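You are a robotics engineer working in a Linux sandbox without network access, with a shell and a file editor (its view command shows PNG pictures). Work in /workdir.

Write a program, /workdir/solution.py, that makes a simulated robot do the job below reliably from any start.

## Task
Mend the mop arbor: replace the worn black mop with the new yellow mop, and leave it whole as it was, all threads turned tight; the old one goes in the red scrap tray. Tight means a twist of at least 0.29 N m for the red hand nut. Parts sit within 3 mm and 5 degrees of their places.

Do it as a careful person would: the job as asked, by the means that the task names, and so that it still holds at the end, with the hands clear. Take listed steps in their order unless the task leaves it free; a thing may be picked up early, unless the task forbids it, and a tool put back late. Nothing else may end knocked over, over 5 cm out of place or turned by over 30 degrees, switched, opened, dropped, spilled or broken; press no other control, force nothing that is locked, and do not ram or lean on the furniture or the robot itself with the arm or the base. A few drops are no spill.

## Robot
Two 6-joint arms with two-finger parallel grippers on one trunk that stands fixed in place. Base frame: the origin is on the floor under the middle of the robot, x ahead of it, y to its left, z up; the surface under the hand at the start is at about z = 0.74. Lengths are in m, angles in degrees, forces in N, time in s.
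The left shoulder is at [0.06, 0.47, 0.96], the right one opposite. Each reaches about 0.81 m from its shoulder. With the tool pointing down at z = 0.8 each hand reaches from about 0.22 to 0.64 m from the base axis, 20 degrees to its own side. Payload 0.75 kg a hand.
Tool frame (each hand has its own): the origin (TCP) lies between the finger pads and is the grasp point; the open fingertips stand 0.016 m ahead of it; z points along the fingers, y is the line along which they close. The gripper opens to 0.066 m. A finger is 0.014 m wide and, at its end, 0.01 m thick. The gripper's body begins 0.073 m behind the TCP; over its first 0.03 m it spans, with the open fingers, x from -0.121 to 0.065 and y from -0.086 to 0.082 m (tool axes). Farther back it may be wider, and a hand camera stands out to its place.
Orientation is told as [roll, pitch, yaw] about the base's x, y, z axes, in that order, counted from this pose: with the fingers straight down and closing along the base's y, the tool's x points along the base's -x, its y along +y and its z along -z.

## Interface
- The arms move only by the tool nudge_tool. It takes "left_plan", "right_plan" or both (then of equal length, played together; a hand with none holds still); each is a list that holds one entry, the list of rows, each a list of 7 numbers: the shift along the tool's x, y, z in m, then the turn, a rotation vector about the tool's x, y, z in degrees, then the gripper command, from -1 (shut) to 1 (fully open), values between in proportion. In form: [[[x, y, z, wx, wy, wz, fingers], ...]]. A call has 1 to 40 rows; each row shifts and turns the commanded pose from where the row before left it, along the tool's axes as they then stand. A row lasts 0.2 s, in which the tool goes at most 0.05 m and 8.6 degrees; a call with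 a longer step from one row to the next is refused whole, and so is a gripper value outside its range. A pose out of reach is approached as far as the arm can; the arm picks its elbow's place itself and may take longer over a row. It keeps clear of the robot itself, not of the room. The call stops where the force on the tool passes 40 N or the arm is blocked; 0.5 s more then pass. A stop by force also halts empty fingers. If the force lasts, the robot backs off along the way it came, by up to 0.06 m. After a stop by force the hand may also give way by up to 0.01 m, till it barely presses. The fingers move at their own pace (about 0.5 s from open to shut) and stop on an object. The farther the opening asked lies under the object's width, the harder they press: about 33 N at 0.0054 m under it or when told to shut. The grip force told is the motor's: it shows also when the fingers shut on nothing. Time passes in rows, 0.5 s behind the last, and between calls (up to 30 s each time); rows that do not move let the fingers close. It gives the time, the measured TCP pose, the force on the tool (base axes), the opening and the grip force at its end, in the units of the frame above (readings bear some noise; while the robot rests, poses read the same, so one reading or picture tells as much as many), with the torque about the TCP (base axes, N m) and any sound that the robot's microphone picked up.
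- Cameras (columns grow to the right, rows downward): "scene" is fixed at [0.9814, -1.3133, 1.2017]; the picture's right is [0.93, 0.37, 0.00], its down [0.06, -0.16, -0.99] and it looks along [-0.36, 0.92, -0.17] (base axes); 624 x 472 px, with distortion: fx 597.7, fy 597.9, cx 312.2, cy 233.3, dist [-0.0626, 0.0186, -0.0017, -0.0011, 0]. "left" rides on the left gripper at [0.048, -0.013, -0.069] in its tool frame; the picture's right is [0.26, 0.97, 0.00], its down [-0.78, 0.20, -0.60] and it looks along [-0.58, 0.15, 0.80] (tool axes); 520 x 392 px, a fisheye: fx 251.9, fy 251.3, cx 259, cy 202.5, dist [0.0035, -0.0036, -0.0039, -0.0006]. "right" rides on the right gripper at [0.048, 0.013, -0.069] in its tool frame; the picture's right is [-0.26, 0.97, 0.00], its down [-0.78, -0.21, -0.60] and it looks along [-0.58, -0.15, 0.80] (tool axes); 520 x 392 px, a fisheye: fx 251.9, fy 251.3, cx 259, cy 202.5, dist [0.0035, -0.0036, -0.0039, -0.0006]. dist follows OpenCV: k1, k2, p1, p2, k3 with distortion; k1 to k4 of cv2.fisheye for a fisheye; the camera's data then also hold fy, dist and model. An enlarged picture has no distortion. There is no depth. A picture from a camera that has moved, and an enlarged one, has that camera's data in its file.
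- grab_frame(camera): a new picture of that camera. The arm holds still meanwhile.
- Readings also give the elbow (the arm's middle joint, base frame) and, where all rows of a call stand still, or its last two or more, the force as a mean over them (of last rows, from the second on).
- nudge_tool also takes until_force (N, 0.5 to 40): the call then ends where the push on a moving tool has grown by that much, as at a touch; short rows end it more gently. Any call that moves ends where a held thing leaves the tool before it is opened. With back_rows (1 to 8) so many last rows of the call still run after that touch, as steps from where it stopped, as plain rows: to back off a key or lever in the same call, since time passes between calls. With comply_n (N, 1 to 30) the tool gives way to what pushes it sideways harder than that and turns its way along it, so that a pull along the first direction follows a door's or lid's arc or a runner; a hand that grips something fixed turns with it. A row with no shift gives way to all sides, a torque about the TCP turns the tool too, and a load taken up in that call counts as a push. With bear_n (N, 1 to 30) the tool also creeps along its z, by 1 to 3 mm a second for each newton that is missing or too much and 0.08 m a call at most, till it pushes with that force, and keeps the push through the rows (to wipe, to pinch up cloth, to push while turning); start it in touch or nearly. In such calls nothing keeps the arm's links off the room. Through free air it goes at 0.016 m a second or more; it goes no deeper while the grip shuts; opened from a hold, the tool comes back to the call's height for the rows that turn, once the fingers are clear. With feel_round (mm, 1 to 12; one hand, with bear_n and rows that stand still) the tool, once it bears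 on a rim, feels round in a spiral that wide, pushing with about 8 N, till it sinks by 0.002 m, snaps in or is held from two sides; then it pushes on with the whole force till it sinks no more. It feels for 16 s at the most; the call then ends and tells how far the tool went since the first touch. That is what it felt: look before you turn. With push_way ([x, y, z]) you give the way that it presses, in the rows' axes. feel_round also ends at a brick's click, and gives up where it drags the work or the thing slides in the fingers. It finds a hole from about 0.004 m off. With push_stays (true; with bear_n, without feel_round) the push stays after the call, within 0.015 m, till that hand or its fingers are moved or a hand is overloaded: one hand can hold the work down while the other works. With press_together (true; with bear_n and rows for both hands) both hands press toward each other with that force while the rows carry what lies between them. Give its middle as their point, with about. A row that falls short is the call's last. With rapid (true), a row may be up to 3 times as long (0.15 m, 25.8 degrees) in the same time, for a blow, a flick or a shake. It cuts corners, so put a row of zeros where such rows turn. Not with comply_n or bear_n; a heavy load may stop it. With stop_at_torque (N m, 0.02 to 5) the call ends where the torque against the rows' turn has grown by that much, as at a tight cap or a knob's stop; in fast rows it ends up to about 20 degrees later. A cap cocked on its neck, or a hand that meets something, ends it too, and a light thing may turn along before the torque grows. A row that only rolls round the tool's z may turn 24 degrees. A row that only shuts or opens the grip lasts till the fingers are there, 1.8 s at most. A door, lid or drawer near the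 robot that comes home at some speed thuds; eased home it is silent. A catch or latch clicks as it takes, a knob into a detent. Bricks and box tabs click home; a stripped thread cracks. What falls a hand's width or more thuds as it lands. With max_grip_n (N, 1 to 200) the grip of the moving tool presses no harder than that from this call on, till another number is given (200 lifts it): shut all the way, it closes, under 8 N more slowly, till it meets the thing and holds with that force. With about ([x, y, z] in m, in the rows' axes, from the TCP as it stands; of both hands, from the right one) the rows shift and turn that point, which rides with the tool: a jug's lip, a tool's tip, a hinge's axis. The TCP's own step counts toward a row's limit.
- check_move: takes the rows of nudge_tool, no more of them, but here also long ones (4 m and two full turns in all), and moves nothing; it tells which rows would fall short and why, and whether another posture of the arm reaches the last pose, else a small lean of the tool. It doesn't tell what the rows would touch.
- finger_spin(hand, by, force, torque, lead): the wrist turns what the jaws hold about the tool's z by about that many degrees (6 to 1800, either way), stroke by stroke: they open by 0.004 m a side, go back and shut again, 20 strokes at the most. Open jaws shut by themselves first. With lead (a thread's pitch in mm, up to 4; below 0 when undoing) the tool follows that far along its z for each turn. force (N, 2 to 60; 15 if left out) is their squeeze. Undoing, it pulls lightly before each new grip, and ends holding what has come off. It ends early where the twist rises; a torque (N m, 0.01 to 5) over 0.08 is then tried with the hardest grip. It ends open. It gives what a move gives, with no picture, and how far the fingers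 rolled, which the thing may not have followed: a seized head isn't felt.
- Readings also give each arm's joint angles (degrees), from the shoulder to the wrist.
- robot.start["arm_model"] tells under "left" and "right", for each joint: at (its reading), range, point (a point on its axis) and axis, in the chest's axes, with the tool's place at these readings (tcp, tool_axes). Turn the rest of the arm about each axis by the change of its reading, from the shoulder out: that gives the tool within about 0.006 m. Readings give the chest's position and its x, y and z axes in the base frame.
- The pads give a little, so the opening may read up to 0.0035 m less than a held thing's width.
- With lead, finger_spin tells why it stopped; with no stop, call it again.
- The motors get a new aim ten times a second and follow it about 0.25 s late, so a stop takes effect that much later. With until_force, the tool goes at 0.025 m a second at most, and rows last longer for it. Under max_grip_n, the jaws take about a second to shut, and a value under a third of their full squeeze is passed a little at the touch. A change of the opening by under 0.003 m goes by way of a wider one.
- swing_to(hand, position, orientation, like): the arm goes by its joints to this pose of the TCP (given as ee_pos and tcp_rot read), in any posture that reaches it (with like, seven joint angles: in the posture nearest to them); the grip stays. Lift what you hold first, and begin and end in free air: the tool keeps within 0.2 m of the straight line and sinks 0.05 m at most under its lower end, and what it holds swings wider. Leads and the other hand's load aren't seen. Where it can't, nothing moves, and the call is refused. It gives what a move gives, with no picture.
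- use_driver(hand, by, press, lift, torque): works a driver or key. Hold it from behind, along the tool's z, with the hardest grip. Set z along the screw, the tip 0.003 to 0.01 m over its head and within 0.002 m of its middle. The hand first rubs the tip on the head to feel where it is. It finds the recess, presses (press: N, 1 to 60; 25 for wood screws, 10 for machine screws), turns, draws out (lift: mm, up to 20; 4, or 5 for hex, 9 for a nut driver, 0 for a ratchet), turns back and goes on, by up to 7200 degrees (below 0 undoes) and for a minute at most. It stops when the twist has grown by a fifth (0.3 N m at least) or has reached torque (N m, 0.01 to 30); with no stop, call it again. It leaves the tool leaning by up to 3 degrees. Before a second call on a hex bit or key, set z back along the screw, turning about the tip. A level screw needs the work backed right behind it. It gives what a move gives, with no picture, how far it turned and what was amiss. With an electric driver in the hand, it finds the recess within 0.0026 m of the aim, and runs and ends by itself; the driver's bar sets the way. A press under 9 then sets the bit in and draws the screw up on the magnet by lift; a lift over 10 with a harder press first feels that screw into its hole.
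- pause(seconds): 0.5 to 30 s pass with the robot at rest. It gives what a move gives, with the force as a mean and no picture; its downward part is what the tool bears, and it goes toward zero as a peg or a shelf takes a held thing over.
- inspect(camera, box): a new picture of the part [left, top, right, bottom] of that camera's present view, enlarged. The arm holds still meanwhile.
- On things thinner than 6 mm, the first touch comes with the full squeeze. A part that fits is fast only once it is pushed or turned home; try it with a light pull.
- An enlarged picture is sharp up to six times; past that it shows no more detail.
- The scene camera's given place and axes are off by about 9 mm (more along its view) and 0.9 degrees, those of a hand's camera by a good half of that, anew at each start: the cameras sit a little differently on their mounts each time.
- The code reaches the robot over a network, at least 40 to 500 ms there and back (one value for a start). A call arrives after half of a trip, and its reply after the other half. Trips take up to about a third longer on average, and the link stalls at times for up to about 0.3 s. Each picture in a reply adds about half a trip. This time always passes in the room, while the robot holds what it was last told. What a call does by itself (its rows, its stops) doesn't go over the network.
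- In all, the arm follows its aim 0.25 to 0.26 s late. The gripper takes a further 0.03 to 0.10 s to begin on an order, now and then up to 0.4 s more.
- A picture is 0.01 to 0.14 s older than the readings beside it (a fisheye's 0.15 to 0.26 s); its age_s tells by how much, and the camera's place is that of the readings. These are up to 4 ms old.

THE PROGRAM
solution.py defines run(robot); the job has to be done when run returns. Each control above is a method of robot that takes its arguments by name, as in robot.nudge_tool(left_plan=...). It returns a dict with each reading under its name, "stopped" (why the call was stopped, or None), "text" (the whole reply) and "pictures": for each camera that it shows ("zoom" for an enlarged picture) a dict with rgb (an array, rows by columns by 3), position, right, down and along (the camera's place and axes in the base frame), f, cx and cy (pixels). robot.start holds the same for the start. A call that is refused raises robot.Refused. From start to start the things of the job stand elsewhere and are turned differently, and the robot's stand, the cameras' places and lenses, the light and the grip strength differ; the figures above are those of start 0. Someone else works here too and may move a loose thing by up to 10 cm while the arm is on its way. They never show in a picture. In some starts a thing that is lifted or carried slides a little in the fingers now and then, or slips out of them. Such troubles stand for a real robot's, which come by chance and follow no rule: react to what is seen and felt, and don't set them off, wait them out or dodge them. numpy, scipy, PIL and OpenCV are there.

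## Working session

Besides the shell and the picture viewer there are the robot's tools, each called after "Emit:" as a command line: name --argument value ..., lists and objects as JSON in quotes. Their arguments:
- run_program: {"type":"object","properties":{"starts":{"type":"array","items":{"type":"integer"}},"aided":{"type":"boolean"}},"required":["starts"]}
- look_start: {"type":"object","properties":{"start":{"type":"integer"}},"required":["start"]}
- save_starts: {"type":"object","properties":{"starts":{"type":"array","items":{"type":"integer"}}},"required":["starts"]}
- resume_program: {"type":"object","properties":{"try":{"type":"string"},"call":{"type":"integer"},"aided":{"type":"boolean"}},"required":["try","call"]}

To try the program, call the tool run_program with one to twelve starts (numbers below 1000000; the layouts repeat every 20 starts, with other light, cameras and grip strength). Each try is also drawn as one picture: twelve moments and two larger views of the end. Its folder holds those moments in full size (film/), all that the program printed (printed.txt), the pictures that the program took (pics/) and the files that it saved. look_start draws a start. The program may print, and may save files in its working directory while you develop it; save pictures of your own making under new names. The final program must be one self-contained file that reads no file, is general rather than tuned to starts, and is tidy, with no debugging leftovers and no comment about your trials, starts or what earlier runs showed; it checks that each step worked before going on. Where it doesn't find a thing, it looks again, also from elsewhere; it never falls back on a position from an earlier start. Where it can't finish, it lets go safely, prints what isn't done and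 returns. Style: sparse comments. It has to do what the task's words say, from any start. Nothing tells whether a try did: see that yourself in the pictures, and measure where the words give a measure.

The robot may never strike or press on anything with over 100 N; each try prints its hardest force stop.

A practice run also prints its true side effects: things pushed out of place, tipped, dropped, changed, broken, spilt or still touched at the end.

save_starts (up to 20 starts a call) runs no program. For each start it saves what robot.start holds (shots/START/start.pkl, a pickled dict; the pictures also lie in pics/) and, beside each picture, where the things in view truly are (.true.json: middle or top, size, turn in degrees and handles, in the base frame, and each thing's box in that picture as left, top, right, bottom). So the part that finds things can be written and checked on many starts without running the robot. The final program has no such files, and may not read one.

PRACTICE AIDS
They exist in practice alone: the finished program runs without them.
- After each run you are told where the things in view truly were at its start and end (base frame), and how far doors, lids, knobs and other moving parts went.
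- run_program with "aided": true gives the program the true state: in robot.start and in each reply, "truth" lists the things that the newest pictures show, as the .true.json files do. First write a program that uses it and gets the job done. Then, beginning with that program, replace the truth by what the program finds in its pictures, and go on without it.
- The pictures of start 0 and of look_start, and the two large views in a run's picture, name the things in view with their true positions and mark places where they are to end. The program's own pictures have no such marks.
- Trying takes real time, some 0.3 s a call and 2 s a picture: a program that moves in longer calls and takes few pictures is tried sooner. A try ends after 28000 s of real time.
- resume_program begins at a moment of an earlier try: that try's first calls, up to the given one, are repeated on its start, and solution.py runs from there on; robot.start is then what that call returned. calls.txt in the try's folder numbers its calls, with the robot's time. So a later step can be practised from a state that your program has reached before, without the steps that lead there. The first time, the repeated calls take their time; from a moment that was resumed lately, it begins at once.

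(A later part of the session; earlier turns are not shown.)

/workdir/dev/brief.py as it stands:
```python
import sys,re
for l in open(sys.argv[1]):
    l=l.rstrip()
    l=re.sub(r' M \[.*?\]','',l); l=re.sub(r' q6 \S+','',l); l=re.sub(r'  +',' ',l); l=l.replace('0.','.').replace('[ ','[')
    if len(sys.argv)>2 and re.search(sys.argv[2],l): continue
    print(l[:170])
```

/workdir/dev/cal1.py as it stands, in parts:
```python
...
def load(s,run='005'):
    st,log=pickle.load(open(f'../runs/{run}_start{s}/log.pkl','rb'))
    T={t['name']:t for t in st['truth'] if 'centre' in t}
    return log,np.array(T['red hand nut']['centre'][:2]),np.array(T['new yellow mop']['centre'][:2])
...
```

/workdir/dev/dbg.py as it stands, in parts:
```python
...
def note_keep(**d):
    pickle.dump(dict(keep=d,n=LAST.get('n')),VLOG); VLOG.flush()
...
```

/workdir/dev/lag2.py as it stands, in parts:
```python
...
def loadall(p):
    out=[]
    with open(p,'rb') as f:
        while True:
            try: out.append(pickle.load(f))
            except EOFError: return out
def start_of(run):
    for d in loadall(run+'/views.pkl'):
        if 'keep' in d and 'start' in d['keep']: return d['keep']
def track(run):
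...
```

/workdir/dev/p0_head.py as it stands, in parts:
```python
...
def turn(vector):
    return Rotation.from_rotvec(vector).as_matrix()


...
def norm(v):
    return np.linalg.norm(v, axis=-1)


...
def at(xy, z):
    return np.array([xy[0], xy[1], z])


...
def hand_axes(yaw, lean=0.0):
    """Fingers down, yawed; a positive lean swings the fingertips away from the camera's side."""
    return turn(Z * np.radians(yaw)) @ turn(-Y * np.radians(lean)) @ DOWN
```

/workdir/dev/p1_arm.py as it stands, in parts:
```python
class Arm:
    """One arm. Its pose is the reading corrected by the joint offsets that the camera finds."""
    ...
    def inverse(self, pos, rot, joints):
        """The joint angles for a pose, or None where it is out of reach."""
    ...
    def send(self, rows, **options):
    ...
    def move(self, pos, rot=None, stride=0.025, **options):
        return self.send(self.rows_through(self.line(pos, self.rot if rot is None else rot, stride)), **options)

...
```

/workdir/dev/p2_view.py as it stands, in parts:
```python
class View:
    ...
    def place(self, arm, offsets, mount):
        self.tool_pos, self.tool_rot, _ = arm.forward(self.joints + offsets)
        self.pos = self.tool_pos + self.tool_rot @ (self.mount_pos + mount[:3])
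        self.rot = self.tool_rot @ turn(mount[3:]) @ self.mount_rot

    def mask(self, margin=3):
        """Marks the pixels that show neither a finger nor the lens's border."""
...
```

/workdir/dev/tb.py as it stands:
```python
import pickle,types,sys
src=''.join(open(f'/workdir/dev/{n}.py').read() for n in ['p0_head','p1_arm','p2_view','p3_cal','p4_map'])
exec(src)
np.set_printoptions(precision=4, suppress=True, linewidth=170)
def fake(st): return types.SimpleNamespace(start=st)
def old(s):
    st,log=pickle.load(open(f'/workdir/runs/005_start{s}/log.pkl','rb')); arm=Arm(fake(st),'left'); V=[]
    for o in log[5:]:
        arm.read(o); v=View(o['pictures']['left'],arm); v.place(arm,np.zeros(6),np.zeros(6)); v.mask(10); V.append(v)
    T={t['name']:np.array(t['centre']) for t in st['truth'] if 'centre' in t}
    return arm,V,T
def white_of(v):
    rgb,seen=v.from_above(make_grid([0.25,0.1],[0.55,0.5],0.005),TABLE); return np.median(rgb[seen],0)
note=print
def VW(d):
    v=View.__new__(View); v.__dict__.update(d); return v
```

```bash
cd /workdir/dev && cat > t5.py <<'E'
from lag2 import *
np.set_printoptions(precision=2,formatter={'float':lambda x:'%6.2f'%x})
o=track('/workdir/runs/014_start5')
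for x in o:
    if 165<x[0]<262: print('%5.1f'%x[0],'dc',x[3][:5],'dq',x[2][:5],'e',x[1][:5],'tau',x[4][:5],'%2d'%(x[6]*1000))
E
OMP_NUM_THREADS=1 python3 t5.py | sed 's/  */ /g'
```

```text
167.0 dc [ 88.22 27.75 -33.08 0.07 7.66] dq [ 88.46 26.97 -33.73 -1.66 7.64] e [ 0.13 0.34 -0.35 0.46 -0.08] tau [ -0.47 0.81 3.07 -0.16 1.83] 65
167.8 dc [ -0.55 0.57 1.34 2.08 -3.06] dq [ -0.00 0.77 -0.00 1.72 -2.42] e [ -0.42 0.14 1.00 0.81 -0.72] tau [ 0.40 -1.38 -1.15 0.22 -0.10] 65
168.7 dc [ 0.00 0.00 -0.00 -0.00 0.00] dq [ 0.02 0.01 0.12 -0.00 -0.14] e [ -0.44 0.12 0.88 0.81 -0.59] tau [ 0.17 -1.38 -0.94 0.09 0.04] 65
170.4 dc [ -0.15 2.48 4.08 -0.22 -6.39] dq [ -0.23 2.39 3.95 0.08 -6.24] e [ -0.36 0.21 1.01 0.51 -0.74] tau [ 0.31 -1.88 -1.27 0.25 -0.03] 65
171.7 dc [ 0.23 1.04 1.08 -0.37 -2.06] dq [ -0.04 0.97 1.23 -0.08 -2.10] e [ -0.09 0.28 0.86 0.22 -0.69] tau [ 0.31 -1.76 -1.33 0.11 -0.10] 65
172.5 dc [ 0.00 0.00 -0.00 -0.00 0.00] dq [ -0.01 -0.00 0.03 0.00 -0.02] e [ -0.08 0.29 0.83 0.22 -0.67] tau [ 0.19 -2.07 -1.58 0.09 -0.13] 65
174.0 dc [ 0.00 0.00 0.00 -0.00 -0.00] dq [ 0.04 -0.01 0.00 0.11 0.01] e [ -0.12 0.30 0.83 0.11 -0.68] tau [ 0.23 -2.06 -0.73 0.12 0.28] 43
176.4 dc [ 0.22 -5.77 -7.12 -0.20 11.64] dq [ 0.10 -3.99 -5.91 -0.68 11.09] e [ 0.00 -1.49 -0.38 0.59 -0.13] tau [ -0.03 3.00 1.73 0.01 -0.23] 43
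177.3 dc [ 0.00 0.00 -0.00 -0.00 0.00] dq [ -0.01 -0.15 -0.14 0.00 0.09] e [ 0.01 -1.34 -0.24 0.59 -0.22] tau [ -0.15 3.22 2.00 -0.13 -0.14] 43
178.4 dc [ -0.01 -0.40 -0.86 0.01 1.26] dq [ -0.01 -0.22 -0.80 -0.01 1.21] e [ 0.01 -1.52 -0.30 0.61 -0.17] tau [ -0.30 3.28 2.09 -0.10 -0.11] 43
181.7 dc [-44.34 -9.32 15.96 1.75 -5.99] dq [-44.03 -11.36 16.35 2.64 -5.97] e [ -0.30 0.52 -0.68 -0.28 -0.19] tau [ 0.09 1.55 3.45 -0.02 1.64] 43
183.9 dc [ 0.56 16.63 10.53 -2.74 -27.08] dq [ 0.12 16.59 9.27 -2.52 -26.50] e [ 0.13 0.56 0.57 -0.50 -0.77] tau [ -0.75 -0.93 -0.92 -0.23 -0.20] 43
184.8 dc [ -0.00 -0.00 -0.00 -0.00 0.00] dq [ -0.01 0.08 0.04 0.00 -0.12] e [ 0.15 0.48 0.53 -0.50 -0.65] tau [ -0.26 -0.54 -0.72 -0.15 -0.17] 43
186.5 dc [ 0.18 3.05 1.06 0.76 -3.71] dq [ 0.28 2.92 1.19 0.76 -3.69] e [ 0.05 0.61 0.40 -0.50 -0.67] tau [ -0.25 -0.98 -1.09 0.01 -0.34] 43
188.2 dc [ -0.31 1.90 -0.54 -0.80 -1.80] dq [ 0.14 1.49 -0.08 -0.59 -1.42] e [ -0.41 1.02 -0.05 -0.71 -1.04] tau [ 0.19 -2.65 1.37 0.18 1.67] 43
190.3 dc [ 0.00 -0.00 0.00 -0.00 -0.00] dq [ -0.03 -0.05 0.00 0.00 0.04] e [ -0.38 1.07 -0.06 -0.71 -1.09] tau [ -0.13 -0.02 -0.11 -0.07 -0.15] 65
191.8 dc [ -0.21 -8.12 -0.70 0.71 8.00] dq [ -0.03 -6.29 -0.57 0.20 7.37] e [ -0.55 -0.75 -0.19 -0.20 -0.45] tau [ 0.21 2.15 1.59 -0.04 0.17] 65
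192.6 dc [ -0.00 -0.00 -0.00 -0.00 0.00] dq [ -0.00 -0.03 -0.03 -0.00 0.06] e [ -0.55 -0.73 -0.15 -0.20 -0.51] tau [ 0.23 2.20 1.39 -0.04 0.03] 65
195.5 dc [ 0.11 -14.88 -9.80 0.09 24.68] dq [ -0.06 -15.06 -9.34 0.31 24.22] e [ -0.37 -0.55 -0.61 -0.42 -0.05] tau [ 0.32 1.97 1.31 0.10 -0.20] 65
198.8 dc [ 44.19 12.08 -15.59 -0.95 4.66] dq [ 43.72 11.40 -16.06 -1.82 4.73] e [ 0.10 0.12 -0.14 0.45 -0.12] tau [ 0.16 0.85 3.19 0.06 1.89] 65
199.8 dc [ -0.38 2.00 3.50 1.95 -5.57] dq [ 0.05 2.10 2.19 1.72 -4.76] e [ -0.32 0.03 1.18 0.69 -0.93] tau [ 0.14 -1.23 -1.04 0.04 -0.11] 65
200.7 dc [ 0.00 0.00 -0.00 -0.00 0.00] dq [ 0.02 0.03 0.04 0.00 -0.07] e [ -0.34 -0.00 1.14 0.69 -0.86] tau [ 0.14 -1.61 -1.31 0.10 -0.17] 65
202.4 dc [ -0.27 2.85 3.76 -0.56 -6.53] dq [ -0.28 2.57 4.02 -0.22 -6.68] e [ -0.33 0.27 0.88 0.34 -0.71] tau [ 0.14 -1.22 -1.14 0.24 -0.21] 65
203.6 dc [ 0.40 1.26 0.63 0.10 -1.73] dq [ 0.02 1.47 0.31 -0.10 -1.59] e [ 0.04 0.07 1.20 0.54 -0.85] tau [ 0.09 -1.37 -1.17 0.03 -0.14] 65
204.5 dc [ -0.00 0.00 -0.00 -0.00 0.00] dq [ 0.00 0.02 0.01 0.00 -0.03] e [ 0.04 0.05 1.19 0.54 -0.82] tau [ -0.02 -2.35 -2.19 -0.03 -0.47] 65
206.0 dc [ -0.00 0.00 -0.00 0.00 0.00] dq [ 0.07 0.01 -0.01 0.11 -0.00] e [ -0.03 0.04 1.20 0.43 -0.82] tau [ -0.14 -3.01 -2.34 0.06 -0.42] 48
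208.9 dc [ -0.13 -7.02 -8.08 0.01 13.86] dq [ 0.00 -5.18 -7.00 0.03 13.31] e [ -0.16 -1.80 0.12 0.40 -0.27] tau [ -0.22 3.09 2.01 -0.11 -0.05] 48
209.7 dc [ 0.00 0.00 -0.00 -0.00 0.00] dq [ -0.00 -0.06 0.01 0.00 -0.05] e [ -0.15 -1.74 0.11 0.40 -0.22] tau [ -0.25 3.03 1.73 -0.09 -0.24] 48
210.8 dc [ -0.01 -0.46 -0.99 -0.00 1.44] dq [ -0.01 -0.54 -0.80 -0.02 1.55] e [ -0.15 -1.65 -0.08 0.41 -0.32] tau [ 0.02 2.84 1.88 -0.01 -0.05] 48
213.4 dc [-29.47 5.97 -7.40 0.77 1.53] dq [-29.41 4.34 -7.59 1.04 1.98] e [ -0.21 -0.03 0.11 0.15 -0.76] tau [ -0.10 1.42 3.70 -0.17 2.14] 48
215.7 dc [ 0.90 12.53 10.89 -1.25 -23.08] dq [ 0.47 12.29 10.11 -0.68 -23.05] e [ 0.22 0.22 0.89 -0.42 -0.80] tau [ -0.34 -0.60 -0.63 -0.11 -0.18] 48
216.5 dc [ -0.00 0.00 -0.00 0.00 0.00] dq [ 0.02 0.01 0.14 0.01 -0.25] e [ 0.20 0.21 0.75 -0.43 -0.55] tau [ -0.39 -0.92 -0.66 -0.11 -0.07] 48
218.2 dc [ -0.25 2.37 0.95 -0.39 -2.54] dq [ 0.08 2.30 1.10 -0.70 -2.61] e [ -0.13 0.28 0.60 -0.12 -0.48] tau [ 0.09 -0.48 0.28 -0.06 0.31] 48
219.7 dc [ -0.41 1.49 -0.36 0.74 -1.40] dq [ -0.02 1.13 -0.05 0.29 -0.96] e [ -0.51 0.65 0.28 0.32 -0.92] tau [ 0.03 -1.40 1.63 0.18 1.79] 48
221.1 dc [ 0.00 0.00 -0.00 -0.00 0.00] dq [ -0.24 0.04 -0.01 0.13 -0.03] e [ -0.28 0.61 0.29 0.19 -0.89] tau [ -0.05 -1.51 1.83 0.02 1.74] 66
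222.6 dc [ 0.13 -6.68 -0.97 -0.36 6.57] dq [ -0.04 -4.87 -0.66 -0.03 5.92] e [ -0.10 -1.21 -0.02 -0.13 -0.24] tau [ -0.17 2.73 1.63 -0.13 0.03] 66
223.4 dc [ -0.00 0.00 -0.00 -0.00 0.00] dq [ 0.00 -0.03 -0.01 -0.00 0.04] e [ -0.10 -1.18 -0.01 -0.13 -0.28] tau [ -0.19 2.63 1.42 -0.15 -0.07] 66
226.3 dc [ 0.02 -10.71 -10.22 -0.02 20.93] dq [ -0.04 -10.29 -10.71 -0.08 21.40] e [ -0.04 -1.60 0.48 -0.08 -0.75] tau [ -0.07 1.96 1.26 -0.10 -0.05] 66
228.9 dc [ 29.90 -4.67 8.92 -0.62 -4.11] dq [ 29.96 -6.23 9.38 -1.39 -4.68] e [ -0.10 -0.04 0.01 0.69 -0.19] tau [ -0.14 0.80 3.36 -0.00 2.02] 66
230.2 dc [ -1.09 4.56 4.95 1.70 -8.57] dq [ -0.71 4.21 4.13 1.56 -8.20] e [ -0.48 0.31 0.84 0.83 -0.55] tau [ 0.13 -1.48 -1.33 0.12 -0.27] 66
231.1 dc [ 0.00 0.00 -0.00 -0.00 0.00] dq [ 0.00 0.10 0.11 0.00 -0.21] e [ -0.48 0.22 0.73 0.83 -0.34] tau [ 0.29 -1.62 -1.30 0.15 -0.12] 66
232.8 dc [ 0.01 3.49 2.78 -0.53 -5.81] dq [ -0.25 3.71 2.21 -0.04 -5.23] e [ -0.22 -0.00 1.30 0.34 -0.92] tau [ 0.35 -1.50 -0.97 0.09 -0.02] 66
233.9 dc [ 0.60 -0.00 -0.00 -0.01 0.55] dq [ 0.08 0.08 0.09 -0.13 0.42] e [ 0.30 -0.09 1.20 0.47 -0.79] tau [ -0.02 -1.13 -0.05 -0.09 0.31] 66
234.9 dc [ 0.14 -0.00 0.00 0.01 -0.75] dq [ 0.15 0.03 0.04 0.02 -0.77] e [ 0.29 -0.12 1.16 0.45 -0.77] tau [ -0.44 -1.23 -1.75 -0.06 -0.62] 66
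236.0 dc [ -0.00 0.00 -0.00 -0.01 0.62] dq [ 0.14 0.01 0.11 -0.13 0.57] e [ 0.15 -0.13 1.05 0.58 -0.73] tau [ -0.58 -0.47 0.50 -0.34 0.43] 66
237.0 dc [ -0.42 0.01 -0.01 0.02 -0.82] dq [ -0.04 0.06 -0.08 0.03 -0.66] e [ -0.24 -0.19 1.13 0.57 -0.88] tau [ -0.03 -0.98 -0.09 0.12 0.45] 66
238.5 dc [ -0.24 0.77 1.04 0.33 -1.94] dq [ -0.13 0.49 1.14 0.27 -2.25] e [ -0.35 0.10 1.02 0.63 -0.58] tau [ 0.52 -1.09 -0.77 -0.01 -0.03] 66
239.3 dc [ 0.00 0.00 -0.00 -0.00 0.00] dq [ -0.01 0.02 0.04 0.00 -0.05] e [ -0.34 0.08 0.98 0.63 -0.52] tau [ 0.39 -1.38 -1.21 -0.01 -0.21] 66
240.8 dc [ 0.00 0.00 -0.00 0.00 0.00] dq [ -0.05 0.04 -0.03 -0.01 0.08] e [ -0.29 0.04 1.01 0.63 -0.61] tau [ 0.31 -1.62 -0.59 -0.07 0.28] 49
244.1 dc [ 0.12 -8.72 -9.69 -0.47 17.57] dq [ -0.03 -6.94 -8.77 -0.27 17.43] e [ -0.14 -1.75 0.09 0.43 -0.46] tau [ 0.20 3.15 1.70 0.13 -0.35] 49
244.9 dc [ 0.00 0.00 -0.00 -0.00 0.00] dq [ 0.01 -0.01 -0.08 -0.00 0.09] e [ -0.15 -1.74 0.17 0.43 -0.56] tau [ 0.05 2.99 1.67 0.11 -0.28] 49
246.0 dc [ -0.01 -0.39 -0.82 -0.00 1.22] dq [ 0.01 -0.36 -0.82 -0.01 1.28] e [ -0.17 -1.76 0.17 0.44 -0.63] tau [ 0.14 2.99 1.68 0.07 -0.30] 49
250.1 dc [-63.63 -26.08 37.47 1.81 -10.76] dq [-63.29 -28.58 38.46 2.91 -10.97] e [ -0.51 0.74 -0.82 -0.65 -0.42] tau [ 0.39 0.97 2.97 0.14 1.25] 49
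252.3 dc [ 0.65 19.90 10.74 -3.74 -30.33] dq [ 0.38 19.90 9.86 -2.89 -30.30] e [ -0.23 0.73 0.06 -1.50 -0.45] tau [ -0.28 -0.72 -0.99 -0.12 -0.27] 49
253.2 dc [ -0.00 0.00 -0.00 0.00 0.00] dq [ 0.02 0.11 -0.05 -0.18 0.04] e [ -0.26 0.63 0.11 -1.33 -0.49] tau [ -0.33 -0.73 -0.75 -0.17 -0.10] 49
254.7 dc [ 0.15 4.06 0.85 0.50 -4.82] dq [ 0.29 3.87 0.95 0.00 -5.23] e [ -0.39 0.82 0.00 -0.83 -0.08] tau [ -0.26 -0.84 -0.85 -0.23 -0.17] 49
256.3 dc [ -0.30 2.51 -0.05 0.17 -2.01] dq [ -0.07 1.79 0.03 0.51 -1.21] e [ -0.62 1.54 -0.08 -1.17 -0.88] tau [ -0.19 -3.73 -0.57 -0.17 0.98] 49
258.4 dc [ -0.00 -0.00 0.00 -0.00 -0.00] dq [ 0.02 0.02 -0.08 -0.02 0.26] e [ -0.65 1.52 -0.00 -1.16 -1.14] tau [ 0.05 0.26 0.62 0.05 0.20] 66
259.9 dc [ 0.42 -10.36 -1.30 -0.29 10.18] dq [ 0.24 -8.42 -0.84 -0.79 9.35] e [ -0.47 -0.42 -0.46 -0.65 -0.31] tau [ -0.33 1.79 1.72 -0.22 0.26] 66
260.7 dc [ -0.00 -0.00 -0.00 0.00 0.00] dq [ 0.00 -0.04 -0.03 -0.00 0.07] e [ -0.47 -0.38 -0.43 -0.65 -0.38] tau [ -0.32 1.86 1.51 -0.21 0.11] 66
```

```bash
cd /workdir/dev && cat > e7.py <<'E'
def run(robot):
    a=Arm(robot,'left'); note_keep(start={k:v for k,v in robot.start.items() if k!='pictures'})
    o=Arm(robot,'right'); o.move(at(o.shoulder[:2] + [0.27, 0.17], 1.08), hand_axes(30), 0.035)
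    a.move(np.array([0.47,0.30,0.96]),hand_axes(-22))
    for rep,(n,k,st) in enumerate([(28,2,0.0025),(7,4,0.005),(14,1,0.01)]):
        for sg in (1,-1):
            for i in range(n): a.send([[0,0,sg*st,0,0,0]]*k)
E
cat p0_head.py dbg.py p1_arm.py e7.py > ../solution.py
```

```text
(no output)
```

Emit:
run_program --starts '[5]' --aided true

```text
start 5: the program ran to its end; ended at 107 s after 100 calls; force stops 0; side effects: none; picture: runs/015_start5/film.png
truly, at the start (base frame, m): brown arbor mop middle [0.347, 0.126, 0.781], turned -45.0 degrees; new yellow mop middle [0.313, 0.351, 0.751], turned -74.0 degrees; blue arbor mop middle [0.347, 0.126, 0.825], turned -45.0 degrees; white arbor mop middle [0.347, 0.126, 0.847], turned -45.0 degrees; steel clamp flange middle [0.347, 0.126, 0.864], turned -45.0 degrees; brass collar middle [0.347, 0.126, 0.876], turned -45.0 degrees; red hand nut middle [0.347, 0.126, 0.891], turned -45.0 degrees; worn black mop middle [0.347, 0.126, 0.803], turned -45.0 degrees; red scrap tray top [0.587, 0.084, 0.744], turned -45.0 degrees; leaflet middle [0.665, 0.445, 0.873], turned -44.0 degrees; red scrap tray middle [0.587, 0.084, 0.755], turned -45.0 degrees
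truly, at the end (base frame, m): brown arbor mop middle [0.347, 0.126, 0.781], turned -45.0 degrees; new yellow mop middle [0.313, 0.351, 0.751], turned -74.0 degrees; blue arbor mop middle [0.347, 0.126, 0.825], turned -45.0 degrees; white arbor mop middle [0.347, 0.126, 0.847], turned -45.0 degrees; steel clamp flange middle [0.347, 0.126, 0.864], turned -45.0 degrees; brass collar middle [0.347, 0.126, 0.876], turned -45.0 degrees; red hand nut middle [0.347, 0.126, 0.891], turned -45.0 degrees; worn black mop middle [0.347, 0.126, 0.803], turned -45.0 degrees; red scrap tray top [0.587, 0.084, 0.744], turned -45.0 degrees; leaflet middle [0.665, 0.445, 0.873], turned -44.0 degrees; red scrap tray middle [0.587, 0.084, 0.755], turned -45.0 degrees
```

```bash
cd /workdir/dev && cat > t5.py <<'E'
from lag2 import *
np.set_printoptions(precision=2,formatter={'float':lambda x:'%6.2f'%x})
o=track('/workdir/runs/015_start5')
p0=o[0][7]
for x in o: print('%5.1f'%x[0],((x[7]-p0)*1000).round(1),'e',x[1][[0,1,2,4]],'tau',x[4][1:3])
E
OMP_NUM_THREADS=1 python3 t5.py | sed 's/  */ /g'
```

```text
 4.2 [ 0.00 0.00 0.00] e [ -0.20 0.29 -0.37 -0.48] tau [ 1.27 3.60]
 5.3 [ 2.70 -0.90 -2.20] e [ -0.13 0.21 0.30 -0.57] tau [ -0.43 1.19]
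 6.3 [ 4.80 -1.80 -5.10] e [ -0.14 0.22 0.71 -0.48] tau [ -1.86 -1.46]
 7.4 [ 4.90 -1.80 -10.30] e [ -0.13 0.14 0.79 -0.58] tau [ -1.41 -1.02]
 8.4 [ 5.10 -1.90 -15.50] e [ -0.13 0.17 0.71 -0.43] tau [ -1.58 -1.42]
 9.5 [ 5.00 -1.90 -20.20] e [ -0.14 0.22 0.70 -0.47] tau [ -1.35 -0.69]
 10.5 [ 5.60 -2.00 -25.20] e [ -0.12 0.12 0.85 -0.52] tau [ -1.21 -1.23]
 11.6 [ 5.20 -1.90 -29.90] e [ -0.13 0.17 0.85 -0.66] tau [ -1.20 -0.98]
 12.6 [ 5.90 -2.20 -35.00] e [ -0.13 0.10 0.94 -0.58] tau [ -1.47 -1.23]
 13.7 [ 5.70 -2.00 -39.90] e [ -0.11 0.11 0.95 -0.71] tau [ -1.27 -1.03]
 14.7 [ 5.80 -2.00 -45.50] e [ -0.11 0.13 0.80 -0.47] tau [ -1.73 -1.44]
 15.8 [ 5.30 -2.00 -49.80] e [ -0.13 0.27 0.71 -0.54] tau [ -0.88 -0.92]
 16.8 [ 6.00 -2.10 -55.40] e [ -0.11 0.12 0.83 -0.51] tau [ -1.66 -1.06]
 17.8 [ 5.70 -2.10 -59.80] e [ -0.12 0.23 0.79 -0.57] tau [ -1.30 -1.11]
 18.9 [ 6.40 -1.90 -65.20] e [ -0.07 0.06 1.00 -0.70] tau [ -1.99 -1.94]
 19.9 [ 6.50 -2.40 -70.10] e [ -0.12 0.09 0.97 -0.61] tau [ -1.56 -1.30]
 21.0 [ 5.80 -2.10 -74.00] e [ -0.12 0.33 0.82 -0.69] tau [ -1.22 -1.33]
 22.1 [ 6.10 -2.20 -79.60] e [ -0.11 0.24 0.84 -0.63] tau [ -1.41 -1.33]
 23.1 [ 6.30 -2.30 -85.30] e [ -0.12 0.10 0.93 -0.68] tau [ -0.90 -0.84]
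 24.1 [ 6.40 -2.10 -90.50] e [ -0.09 0.15 0.81 -0.51] tau [ -1.87 -1.34]
 25.2 [ 6.60 -2.30 -94.90] e [ -0.10 0.17 0.90 -0.62] tau [ -1.68 -1.52]
 26.2 [ 7.10 -2.60 -99.60] e [ -0.11 0.12 1.06 -0.73] tau [ -1.57 -1.45]
 27.3 [ 6.90 -2.60 -105.50] e [ -0.12 0.08 0.94 -0.57] tau [ -1.33 -0.96]
 28.3 [ 7.00 -2.40 -109.80] e [ -0.09 0.16 0.96 -0.68] tau [ -1.10 -1.05]
 29.4 [ 7.10 -2.60 -115.20] e [ -0.11 0.11 0.97 -0.63] tau [ -1.47 -1.01]
 30.4 [ 7.20 -2.40 -120.10] e [ -0.08 0.13 0.96 -0.65] tau [ -1.45 -0.95]
 31.5 [ 6.70 -2.40 -124.70] e [ -0.10 0.21 0.93 -0.79] tau [ -1.55 -1.29]
 32.5 [ 7.10 -2.70 -130.10] e [ -0.12 0.16 0.93 -0.64] tau [ -1.73 -1.27]
 33.5 [ 7.20 -2.60 -134.70] e [ -0.10 0.15 1.04 -0.85] tau [ -1.53 -1.26]
 34.6 [ 5.70 -1.90 -135.50] e [ -0.09 -0.43 0.75 -0.37] tau [ -0.85 -1.89]
 35.6 [ 3.20 -0.70 -135.20] e [ -0.07 -0.93 0.56 -0.48] tau [ 0.97 -0.45]
 36.7 [ 1.60 -0.20 -133.70] e [ -0.09 -1.25 0.32 -0.32] tau [ 1.18 -0.90]
 37.7 [ 0.40 0.50 -129.60] e [ -0.06 -1.28 0.17 -0.43] tau [ 2.19 0.86]
 38.8 [ -0.70 0.90 -125.40] e [ -0.07 -1.22 -0.13 -0.30] tau [ 2.80 1.65]
 39.8 [ -0.40 0.80 -120.80] e [ -0.06 -1.29 -0.09 -0.27] tau [ 2.73 1.76]
 40.9 [ 0.10 0.70 -115.20] e [ -0.05 -1.29 0.05 -0.40] tau [ 2.03 1.21]
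 41.9 [ -0.10 0.70 -110.10] e [ -0.06 -1.24 -0.03 -0.39] tau [ 2.27 1.10]
 43.0 [ -0.30 0.80 -105.00] e [ -0.06 -1.17 -0.11 -0.36] tau [ 2.05 1.50]
 44.0 [ -0.10 1.00 -100.20] e [ -0.03 -1.19 -0.13 -0.33] tau [ 2.29 1.26]
 45.1 [ 0.20 0.80 -95.80] e [ -0.04 -1.29 -0.09 -0.27] tau [ 2.06 1.07]
 46.1 [ 0.50 0.60 -89.70] e [ -0.05 -1.23 0.05 -0.47] tau [ 2.02 0.85]
 47.1 [ 0.50 0.60 -85.90] e [ -0.05 -1.31 -0.07 -0.27] tau [ 2.06 1.15]
 48.2 [ 0.30 0.80 -80.70] e [ -0.03 -1.23 -0.16 -0.26] tau [ 2.14 1.08]
 49.2 [ 0.50 0.80 -76.20] e [ -0.03 -1.29 -0.18 -0.19] tau [ 2.06 1.11]
 50.3 [ 0.80 0.50 -70.70] e [ -0.05 -1.29 -0.06 -0.30] tau [ 2.47 1.49]
 51.4 [ 0.80 0.70 -66.00] e [ -0.02 -1.34 -0.04 -0.37] tau [ 2.20 1.10]
 52.4 [ 0.60 1.00 -61.20] e [ 0.00 -1.22 -0.27 -0.15] tau [ 2.64 1.62]
 53.4 [ 0.50 0.90 -55.90] e [ -0.01 -1.17 -0.29 -0.18] tau [ 2.03 1.09]
 54.5 [ 0.50 0.80 -50.50] e [ -0.03 -1.13 -0.28 -0.24] tau [ 2.06 1.22]
 55.5 [ 0.90 0.80 -45.50] e [ -0.01 -1.17 -0.20 -0.27] tau [ 2.06 1.03]
 56.6 [ 1.70 0.70 -41.40] e [ 0.02 -1.35 -0.10 -0.20] tau [ 2.53 1.69]
 57.6 [ 1.20 0.80 -36.50] e [ 0.01 -1.24 -0.29 -0.11] tau [ 1.93 1.06]
 58.6 [ 2.00 0.70 -30.80] e [ 0.03 -1.32 -0.03 -0.30] tau [ 2.06 1.27]
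 59.7 [ 1.80 0.50 -26.70] e [ -0.00 -1.33 -0.19 -0.13] tau [ 2.24 1.36]
 60.7 [ 2.00 0.70 -20.30] e [ 0.03 -1.25 -0.03 -0.36] tau [ 1.79 0.54]
 61.8 [ 1.70 0.70 -16.10] e [ 0.02 -1.22 -0.24 -0.19] tau [ 1.54 1.00]
 62.8 [ 2.10 0.70 -11.40] e [ 0.04 -1.35 -0.10 -0.30] tau [ 1.96 1.27]
 64.3 [ 5.60 -1.00 -18.30] e [ -0.00 -0.33 0.92 -0.65] tau [ -1.12 -1.59]
 65.7 [ 5.90 -1.10 -34.80] e [ 0.00 0.19 0.84 -0.57] tau [ -1.87 -1.71]
 67.2 [ 5.90 -1.30 -54.50] e [ -0.02 0.26 0.80 -0.61] tau [ -0.92 -0.93]
 68.6 [ 6.70 -1.60 -74.60] e [ -0.02 0.17 0.95 -0.67] tau [ -1.74 -1.49]
 70.1 [ 6.90 -1.80 -94.80] e [ -0.03 0.17 0.93 -0.65] tau [ -1.21 -1.00]
 71.5 [ 6.80 -1.80 -115.30] e [ -0.03 0.20 0.80 -0.55] tau [ -1.28 -0.79]
 73.0 [ 7.30 -2.10 -134.50] e [ -0.04 0.24 0.93 -0.72] tau [ -1.88 -1.62]
 74.4 [ 0.00 0.90 -130.00] e [ -0.03 -1.30 0.10 -0.45] tau [ 2.16 1.17]
 75.8 [ 0.00 0.80 -111.10] e [ -0.05 -1.34 -0.07 -0.24] tau [ 2.48 1.46]
 77.3 [ 0.80 0.80 -91.30] e [ -0.01 -1.40 -0.00 -0.24] tau [ 2.01 1.24]
 78.8 [ 0.60 0.80 -70.70] e [ -0.02 -1.24 -0.14 -0.27] tau [ 2.33 1.49]
 80.2 [ 1.00 0.60 -51.10] e [ -0.03 -1.27 -0.18 -0.20] tau [ 1.81 0.65]
 81.6 [ 0.80 0.80 -31.00] e [ -0.01 -1.19 -0.28 -0.28] tau [ 2.07 1.07]
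 83.1 [ 1.80 0.70 -11.20] e [ 0.02 -1.22 -0.26 -0.17] tau [ 2.59 1.32]
 83.9 [ 5.30 -0.60 -12.60] e [ 0.03 -0.80 0.80 -0.55] tau [ 0.05 -2.33]
 84.8 [ 5.90 -1.00 -17.60] e [ 0.01 -0.28 0.99 -0.66] tau [ -1.20 -1.59]
 85.6 [ 5.60 -1.00 -24.90] e [ -0.00 0.21 0.78 -0.53] tau [ -1.39 -1.37]
 86.5 [ 5.50 -0.90 -34.60] e [ 0.01 0.28 0.73 -0.56] tau [ -1.23 -1.30]
 87.3 [ 6.00 -1.50 -44.80] e [ -0.04 0.11 0.96 -0.73] tau [ -2.01 -1.74]
 88.2 [ 5.90 -1.20 -55.10] e [ -0.01 0.22 0.74 -0.51] tau [ -1.35 -1.05]
 89.0 [ 5.90 -1.30 -65.20] e [ -0.02 0.18 0.80 -0.63] tau [ -0.90 -0.78]
 89.8 [ 6.30 -1.40 -74.70] e [ -0.01 0.24 0.82 -0.60] tau [ -1.57 -1.10]
 90.7 [ 7.10 -1.80 -84.70] e [ -0.02 0.06 1.13 -0.84] tau [ -1.33 -0.88]
 91.5 [ 6.80 -1.80 -94.70] e [ -0.03 0.19 0.91 -0.66] tau [ -1.35 -1.37]
 92.4 [ 7.20 -2.10 -105.10] e [ -0.05 0.11 0.99 -0.64] tau [ -1.53 -1.19]
 93.2 [ 7.60 -2.20 -114.10] e [ -0.04 0.17 1.12 -0.84] tau [ -1.58 -1.39]
 94.1 [ 7.30 -2.10 -125.30] e [ -0.04 0.08 1.03 -0.75] tau [ -1.54 -1.02]
 94.9 [ 7.30 -2.20 -134.10] e [ -0.05 0.28 0.95 -0.78] tau [ -1.94 -1.76]
 95.8 [ 4.70 -0.70 -134.60] e [ 0.00 -0.86 0.59 -0.17] tau [ -0.09 -1.88]
 96.6 [ 0.70 0.70 -129.70] e [ -0.02 -1.27 0.12 -0.30] tau [ 1.84 0.31]
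 97.5 [ -0.20 1.10 -121.00] e [ -0.02 -1.32 -0.08 -0.25] tau [ 2.27 1.11]
 98.3 [ -0.10 1.00 -110.70] e [ -0.03 -1.27 -0.09 -0.28] tau [ 2.66 1.70]
 99.2 [ 0.50 0.90 -100.10] e [ -0.01 -1.28 0.05 -0.42] tau [ 2.50 1.73]
100.0 [ 0.60 0.90 -90.60] e [ -0.01 -1.30 -0.02 -0.33] tau [ 1.91 1.07]
100.9 [ 0.70 1.10 -80.30] e [ 0.02 -1.24 -0.05 -0.35] tau [ 1.58 0.94]
101.7 [ 0.80 0.90 -70.60] e [ 0.00 -1.26 -0.09 -0.30] tau [ 2.28 1.45]
102.6 [ 0.70 1.10 -60.90] e [ 0.02 -1.21 -0.23 -0.21] tau [ 1.77 0.94]
103.4 [ 0.70 1.00 -50.40] e [ 0.01 -1.14 -0.24 -0.27] tau [ 1.90 1.15]
104.2 [ 1.40 0.90 -40.70] e [ 0.03 -1.24 -0.13 -0.27] tau [ 2.08 1.04]
105.1 [ 1.20 0.80 -31.60] e [ 0.01 -1.29 -0.24 -0.22] tau [ 2.04 1.11]
106.1 [ 2.30 0.90 -20.60] e [ 0.07 -1.31 -0.01 -0.33] tau [ 2.47 1.53]
106.9 [ 2.20 0.60 -10.60] e [ 0.03 -1.27 -0.07 -0.31] tau [ 2.20 1.03]
```

```bash
cd /workdir/dev && cat > t5.py <<'E'
from lag2 import *
np.set_printoptions(precision=2,formatter={'float':lambda x:'%5.2f'%x})
for s in range(8):
    run=f'/workdir/runs/014_start{s}'
    K=start_of(run); arm=Arm(fake(K['start']),'left'); S=loadall(run+'/sends.pkl')
    print('start',s); L=[];E=[];W=[];R=[]
    prev=None; lastdq=None
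    for i in range(1,len(S)):
        a,b=S[i-1],S[i]
        if b['stopped'] or a['stopped']: continue
        p,r=a['pos'].copy(),a['rot'].copy()
        for row in b['rows']: p=p+r@row[:3]; r=r@turn(np.radians(row[3:6]))
        c=arm.inverse(p,r,b['q']); dq=np.degrees(b['q']-a['q']); loss=np.degrees(c-b['q'])
        d=b['pos']-a['pos']; arbor=norm(b['pos'][:2]-K['axis'])<0.03
        if norm(d[:2])<0.015 and d[2]>0.025 and lastdq is not None and lastdq[1]>0.3:
            (L if b['gap']<0.06 else E).append(np.r_[loss[[1,2,4]],norm(b['pos'][:2]-arm.shoulder[:2]),b['gap']*100,arbor])
        if abs(dq[0])>10 and lastdq is not None and W0*dq[0]<0: W.append(abs(loss[0]))
        if abs(dq[0])>10 or lastdq is None: W0=dq[0]
        if abs(dq).max()>0.3: lastdq=dq
    L=np.array(L);E=np.array(E)
    print(' loaded arbor',np.median(L[L[:,5]>0],0) if len(L) else '', ' loaded table',np.median(L[L[:,5]==0],0) if (L[:,5]==0).any() else '')
    print(' empty arbor',np.median(E[E[:,5]>0],0) if (E[:,5]>0).any() else '',' waist',np.percentile(W,[25,50,90]))
    if s==3: print(L)
E
OMP_NUM_THREADS=1 python3 t5.py 2>&1| sed 's/  */ /g'
```

```text
start 0
 loaded arbor [-1.61 -0.94 0.47 0.45 4.63 1.00] loaded table [-0.48 -0.52 0.22 0.31 4.23 0.00]
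 empty arbor [-1.23 -1.29 0.36 0.45 6.60 1.00] waist [ 0.07 0.18 0.47]
start 1
 loaded arbor [-1.16 -1.46 0.64 0.45 4.61 1.00] loaded table [-0.86 -0.83 0.27 0.30 2.46 0.00]
 empty arbor [-0.90 -0.74 0.43 0.45 6.59 1.00] waist [ 0.13 0.30 0.64]
start 2
 loaded arbor [-1.36 -0.98 0.47 0.45 3.50 1.00] loaded table 
 empty arbor waist [ 0.25 0.39 0.68]
start 3
 loaded arbor [-1.35 -1.23 0.30 0.41 4.92 1.00] loaded table [-1.16 -0.82 0.20 0.31 4.86 0.00]
 empty arbor [-1.44 -0.80 0.28 0.41 6.60 1.00] waist [ 0.15 0.28 0.61]
[[-1.23 -1.52 0.38 0.41 4.37 1.00]
 [-1.35 -1.20 0.28 0.41 4.94 1.00]
 [-1.35 -1.23 0.30 0.41 4.92 1.00]
 [-1.02 -0.41 0.56 0.27 4.86 0.00]
 [-1.16 -0.82 0.20 0.31 4.92 0.00]
 [-1.44 -0.88 0.04 0.38 4.36 0.00]]
start 4
 loaded arbor [-1.48 -1.03 0.34 0.41 4.64 1.00] loaded table [-1.21 -0.47 0.27 0.32 4.84 0.00]
 empty arbor [-1.06 -1.21 0.81 0.41 6.59 1.00] waist [ 0.05 0.19 0.60]
start 5
 loaded arbor [-1.63 -1.17 0.38 0.45 4.61 1.00] loaded table [-1.28 -0.62 0.28 0.30 4.58 0.00]
 empty arbor [-1.30 -1.01 0.41 0.45 6.60 1.00] waist [ 0.11 0.22 0.49]
start 6
 loaded arbor [-1.69 -0.97 0.06 0.45 4.62 1.00] loaded table 
 empty arbor [-0.68 -1.37 -0.60 0.45 6.60 1.00] waist [ 0.15 0.26 0.70]
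start 7
 loaded arbor [-1.45 -1.22 0.37 0.45 4.62 1.00] loaded table [-1.20 -0.53 0.07 0.28 3.91 0.00]
 empty arbor [-1.35 -0.85 0.15 0.45 6.59 1.00] waist [ 0.09 0.16 0.29]
```

```bash
cd /workdir/runs && for s in 0 1 4 7; do echo "== $s"; python3 - $s <<'E'
import sys,re,subprocess
L=subprocess.run(['python3','../dev/brief.py',f'014_start{sys.argv[1]}/out.txt','^turned|^held|^above|^spot|^ foot|^more'],capture_output=True,text=True).stdout.split('\n')
bad=[i for i,l in enumerate(L) if ('stopped' in l and 'torque grew' not in l) or re.search(r'^(gripped|lifted|over|entered|placed).*gap \.0([01]| )',l)]
last=-9; n=0
for i in bad:
    if i-last>9 and n<2:
        print('\n'.join(re.sub(r"\['stops so.*",'',x)[:135] for x in L[max(i-4,0):i+2])); print('--'); n+=1
    last=i
E
done
```

```text
== 0
 truth 44 [([.347, .126, .815], 147.0, 0)]
 truth 45 [([.347, .126, .803], 147.0, 0)]
 truth 46 [([.335, .628, .751], 33.0, 0)]
down t 39.0 pos [.3398 .6215 .7665] z [-.2 .1] F [-1.4 -.3 4.4] gap .066 .0
gripped t 392.6 pos [.3399 .6222 .7667] z [-.1 .1] F [-1.9 -.5 7.5] gap .0573 .0 stopped in row 1 (left hand): the force on the tool pa
lifted t 394.2 pos [.3381 .62 .7937] z [-.6 -.5] F [-.7 -1. -7.7] gap .0496 32.8 
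--
== 1
 truth 33 [([.378, .458, .751], 3.0, 0)]
 truth 34 [([.346, .126, .803], -45.0, 0)]
down t 271.7 pos [.3493 .1272 .8249] z [14. -16.5] F [-5.2 5.2 12.8] gap .0658 .0
gripped t 273.9 pos [.3497 .1268 .825 ] z [14.3 -16.6] F [-4.8 6.3 12.3] gap .0488 32.9
lifted t 277.3 pos [.3472 .1302 .8923] z [12.3 -14.6] F [7.3 -6.7 -13.4] gap .0192 32.7 stopped in row 15 (left hand): the force on the
 truth 36 [([.347, .127, .803], -41.0, 0)]
--
 truth 44 [([.346, .126, .825], 107.0, 0)]
 truth 45 [([.346, .126, .825], 107.0, 0)]
 truth 46 [([.378, .458, .751], 3.0, 0)]
down t 335.2 pos [.3849 .4571 .7683] z [.2 -.1] F [1.9 1.3 3.7] gap .0663 .0 
gripped t 337.6 pos [.3846 .4567 .7678] z [.3 -.1] F [1.6 .7 2.8] gap .0 26.1 
lifted t 339.1 pos [.3828 .4567 .7965] z [-.2 .1] F [-.6 .9 -6.2] gap .0 25.5 
--
== 4
pulled t 121.9 pos [.3437 .1764 .9127] z [.4 .4] F [4.9 -2. -6.8] gap .0509 33.0
lifted t 123.7 pos [.3432 .1757 .9474] z [.1 .4] F [.3 -1. -5.9] gap .0509 33.2
 truth 11 [([.345, .176, .94], 1.0, 1)]
 truth 12 [([.4, .416, .749], -9.0, 180)]
placed t 139.7 pos [.3731 .6598 .7542] z [-.2 .5] F [-6.5 -2.9 7.4] gap .0003 18.9
 truth 13 [([.4, .416, .749], -9.0, 180)]
--
 truth 72 [([.347, .176, .876], -32.0, 1)]
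 truth 73 [([.347, .177, .876], -32.0, 0)]
 truth 74 [([.395, .412, .749], -1.0, 180)]
down t 564.3 pos [.3727 .6599 .7586] z [.1 . ] F [1.5 -.4 2.4] gap .0659 .1
gripped t 567.5 pos [.3718 .6595 .7568] z [-.3 -.2] F [-1.4 -1.4 2.8] gap .0002 22.4
lifted t 569.2 pos [.3709 .6593 .7857] z [-.1 -.2] F [2.4 2.8 -4.8] gap .0002 22.9
--
== 7
 truth 44 [([.346, .125, .814], -123.0, 0)]
 truth 45 [([.346, .126, .803], -123.0, 0)]
 truth 46 [([.331, .402, .751], 3.0, 0)]
down t 377.4 pos [.3806 .4395 .7682] z [-.1 -. ] F [1.2 -3. 5.8] gap .0662 .1 
gripped t 38.3 pos [.3805 .4396 .7682] z [-.1 .1] F [.9 -.3 6. ] gap .0001 23.0 
lifted t 381.9 pos [.3773 .4411 .7945] z [-.7 -.3] F [-1.4 -.6 -7.3] gap .0001 22.2 
--
```

```bash
cd /workdir/runs && python3 ../dev/brief.py 014_start0/out.txt '^turned|^held|^above|^spot|^ foot|^more' | sed "s/\['stops so.*//" | grep -A11 'truth 60' | cut -c1-130; echo; python3 ../dev/brief.py 014_start0/out.txt | grep 'truth \(19\|2[0-3]\) '; echo ==7;  python3 ../dev/brief.py 014_start7/out.txt '^turned|^held|^above|^spot|^ foot|^more' | sed "s/\['stops so.*//" | grep  'truth \(2[678]\|3[123]\|4[6-9]\|5[0-9]\) ' | cut -c1-130; echo ==1;  python3 ../dev/brief.py 014_start1/out.txt '^turned|^held|^above|^spot|^ foot|^more' | sed "s/\['stops so.*//" | grep  'truth \(2[123]\|4[6-9]\|6[0-5]\) ' | cut -c1-130; cd ../dev; cat > t6.py <<'E'
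from lag2 import *
for s in range(8):
    D=loadall(f'/workdir/runs/014_start{s}/views.pkl'); last={}; n=-1
    for d in D:
        if 'keep' in d: continue
        n+=1
        for t in d['truth']:
            c=np.array(t['centre']); k=t['name']
            if k in last and c[2]<0.758 and last[k][0][2]<0.758 and norm(c-last[k][0])>0.008: print(s,k,'moved',last[k],'->',c,n,t['yaw'])
            last[k]=(c,n,t['yaw'])
E
OMP_NUM_THREADS=1 python3 t6.py
```

```text
 truth 60 [([.361, .316, .746], -22.0, 0)]
down t 484.1 pos [.3647 .3127 .7581] z [-.3 .1] F [-7.5 2. 5.7] gap .0657 .1 
gripped t 487.1 pos [.3678 .3117 .7584] z [.2 -.4] F [-4. .9 5.3] gap .0436 32.9 
lifted t 488.7 pos [.3639 .3145 .7842] z [-.7 .5] F [2.6 .8 -7.8] gap .0436 33.1 
 truth 62 [([.36, .318, .772], -23.0, 1)]
over shaft t 504.3 pos [.3492 .1195 .9262] z [-. -.1] F [5.1 -5.4 -4.5] gap .0436 33.0 
 truth 63 [([.346, .125, .915], -47.0, 0)]
entered t 507.7 pos [.3526 .116 .9204] z [.7 -.8] F [3.1 -3.4 7.6] gap .0436 33.0 
 truth 64 [([.35, .12, .908], -47.0, 1)]
seated t 512.4 pos [.3596 .11 .9033] z [2.6 -3.3] F [-3.5 3.1 29.1] gap .0422 32.4 
 truth 65 [([.354, .117, .896], -1.0, 71)]
 truth 66 [([.356, .119, .897], -88.0, 68)]

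 truth 19 [([.347, .126, .864], -45.0, 0)]
 truth 21 [([.344, .128, .925], -46.0, 1)]
 truth 22 [([.363, .319, .777], -22.0, 0)]
 truth 23 [([.361, .316, .746], -22.0, 0)]
==7
 truth 26 [([.345, .13, .923], -45.0, 1)]
 truth 27 [([.496, .301, .782], -12.0, 1)]
 truth 28 [([.493, .302, .751], -12.0, 0)]
 truth 31 [([.346, .128, .925], -45.0, 1)]
 truth 32 [([.387, .438, .781], 3.0, 0)]
 truth 33 [([.384, .442, .751], 3.0, 0)]
 truth 46 [([.331, .402, .751], 3.0, 0)]
 truth 48 [([.332, .405, .751], 7.0, 0)]
 truth 49 [([.332, .405, .751], 7.0, 0)]
 truth 50 [([.332, .405, .751], 7.0, 0)]
 truth 51 [([.332, .405, .751], 7.0, 0)]
 truth 52 [([.332, .405, .751], 7.0, 0)]
 truth 53 [([.493, .302, .751], -12.0, 0)]
 truth 55 [([.491, .302, .773], -1.0, 0)]
 truth 56 [([.489, .303, .751], -6.0, 0)]
 truth 57 [([.489, .303, .751], -6.0, 0)]
 truth 58 [([.489, .303, .751], -6.0, 0)]
 truth 59 [([.489, .303, .751], -6.0, 0)]
==1
 truth 21 [([.344, .128, .926], -46.0, 1)]
 truth 22 [([.292, .567, .777], 28.0, 1)]
 truth 23 [([.289, .575, .746], 27.0, 0)]
 truth 46 [([.378, .458, .751], 3.0, 0)]
 truth 48 [([.324, .416, .751], 3.0, 0)]
 truth 49 [([.324, .416, .751], 3.0, 0)]
 truth 60 [([.289, .575, .746], 27.0, 0)]
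 truth 62 [([.291, .568, .775], 27.0, 1)]
 truth 63 [([.288, .57, .746], 29.0, 0)]
 truth 64 [([.288, .57, .746], 29.0, 0)]
 truth 65 [([.288, .57, .746], 29.0, 0)]
1 blue arbor mop moved (array([0.378, 0.458, 0.751]), 46, 3.0) -> [0.324 0.416 0.751] 47 3.0
7 blue arbor mop moved (array([0.384, 0.442, 0.751]), 45, 3.0) -> [0.331 0.402 0.751] 46 3.0
```

```bash
cd /workdir/dev && cat >> tb.py <<'E'
def loadall(p):
    out=[]
    with open(p,'rb') as f:
        while True:
            try: out.append(pickle.load(f))
            except EOFError: return out
def load_run(run):
    """views (placed with the final calibration), keeps"""
    D=loadall(f'/workdir/runs/{run}/views.pkl'); K=[d['keep'] for d in D if 'keep' in d and 'start' in d['keep']][0]
    arm=Arm(fake(K['start']),'left'); arm.offsets=K['offsets']; V=[]
    for d in D:
        if 'keep' in d:
            if 'what' in d['keep']: V[-1].keep=d['keep']
        else:
            v=VW(d); v.keep={}; v.smooth=cv2.GaussianBlur(v.rgb.astype(np.float32),(0,0),0.7); v.place(arm,K['offsets'],K['mount']); v.mask(); V.append(v)
    return arm,V,K
def sheet(ims,cols,out='/tmp/m.png'):
    ims=list(ims)
    while len(ims)%cols: ims.append(np.zeros_like(ims[0]))
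    cv2.imwrite(out,np.vstack([np.hstack(ims[i:i+cols]) for i in range(0,len(ims),cols)])[...,::-1])
E
cat > t7.py <<'E'
from tb import *
ims=[]
for run in ('014_start3','014_start5'):
    arm,V,K=load_run(run)
    for what in ('placed','held'):
        for name in ('hand nut','collar','clamp flange','white mop','black mop'):
            v=[v for v in V if v.keep.get('what')==what and v.keep.get('part')==name][0]
            ims.append(cv2.resize(v.rgb[:300,110:410],(320,320)))
sheet(ims,5)
E
OMP_NUM_THREADS=1 python3 t7.py
```

```text
(no output)
```

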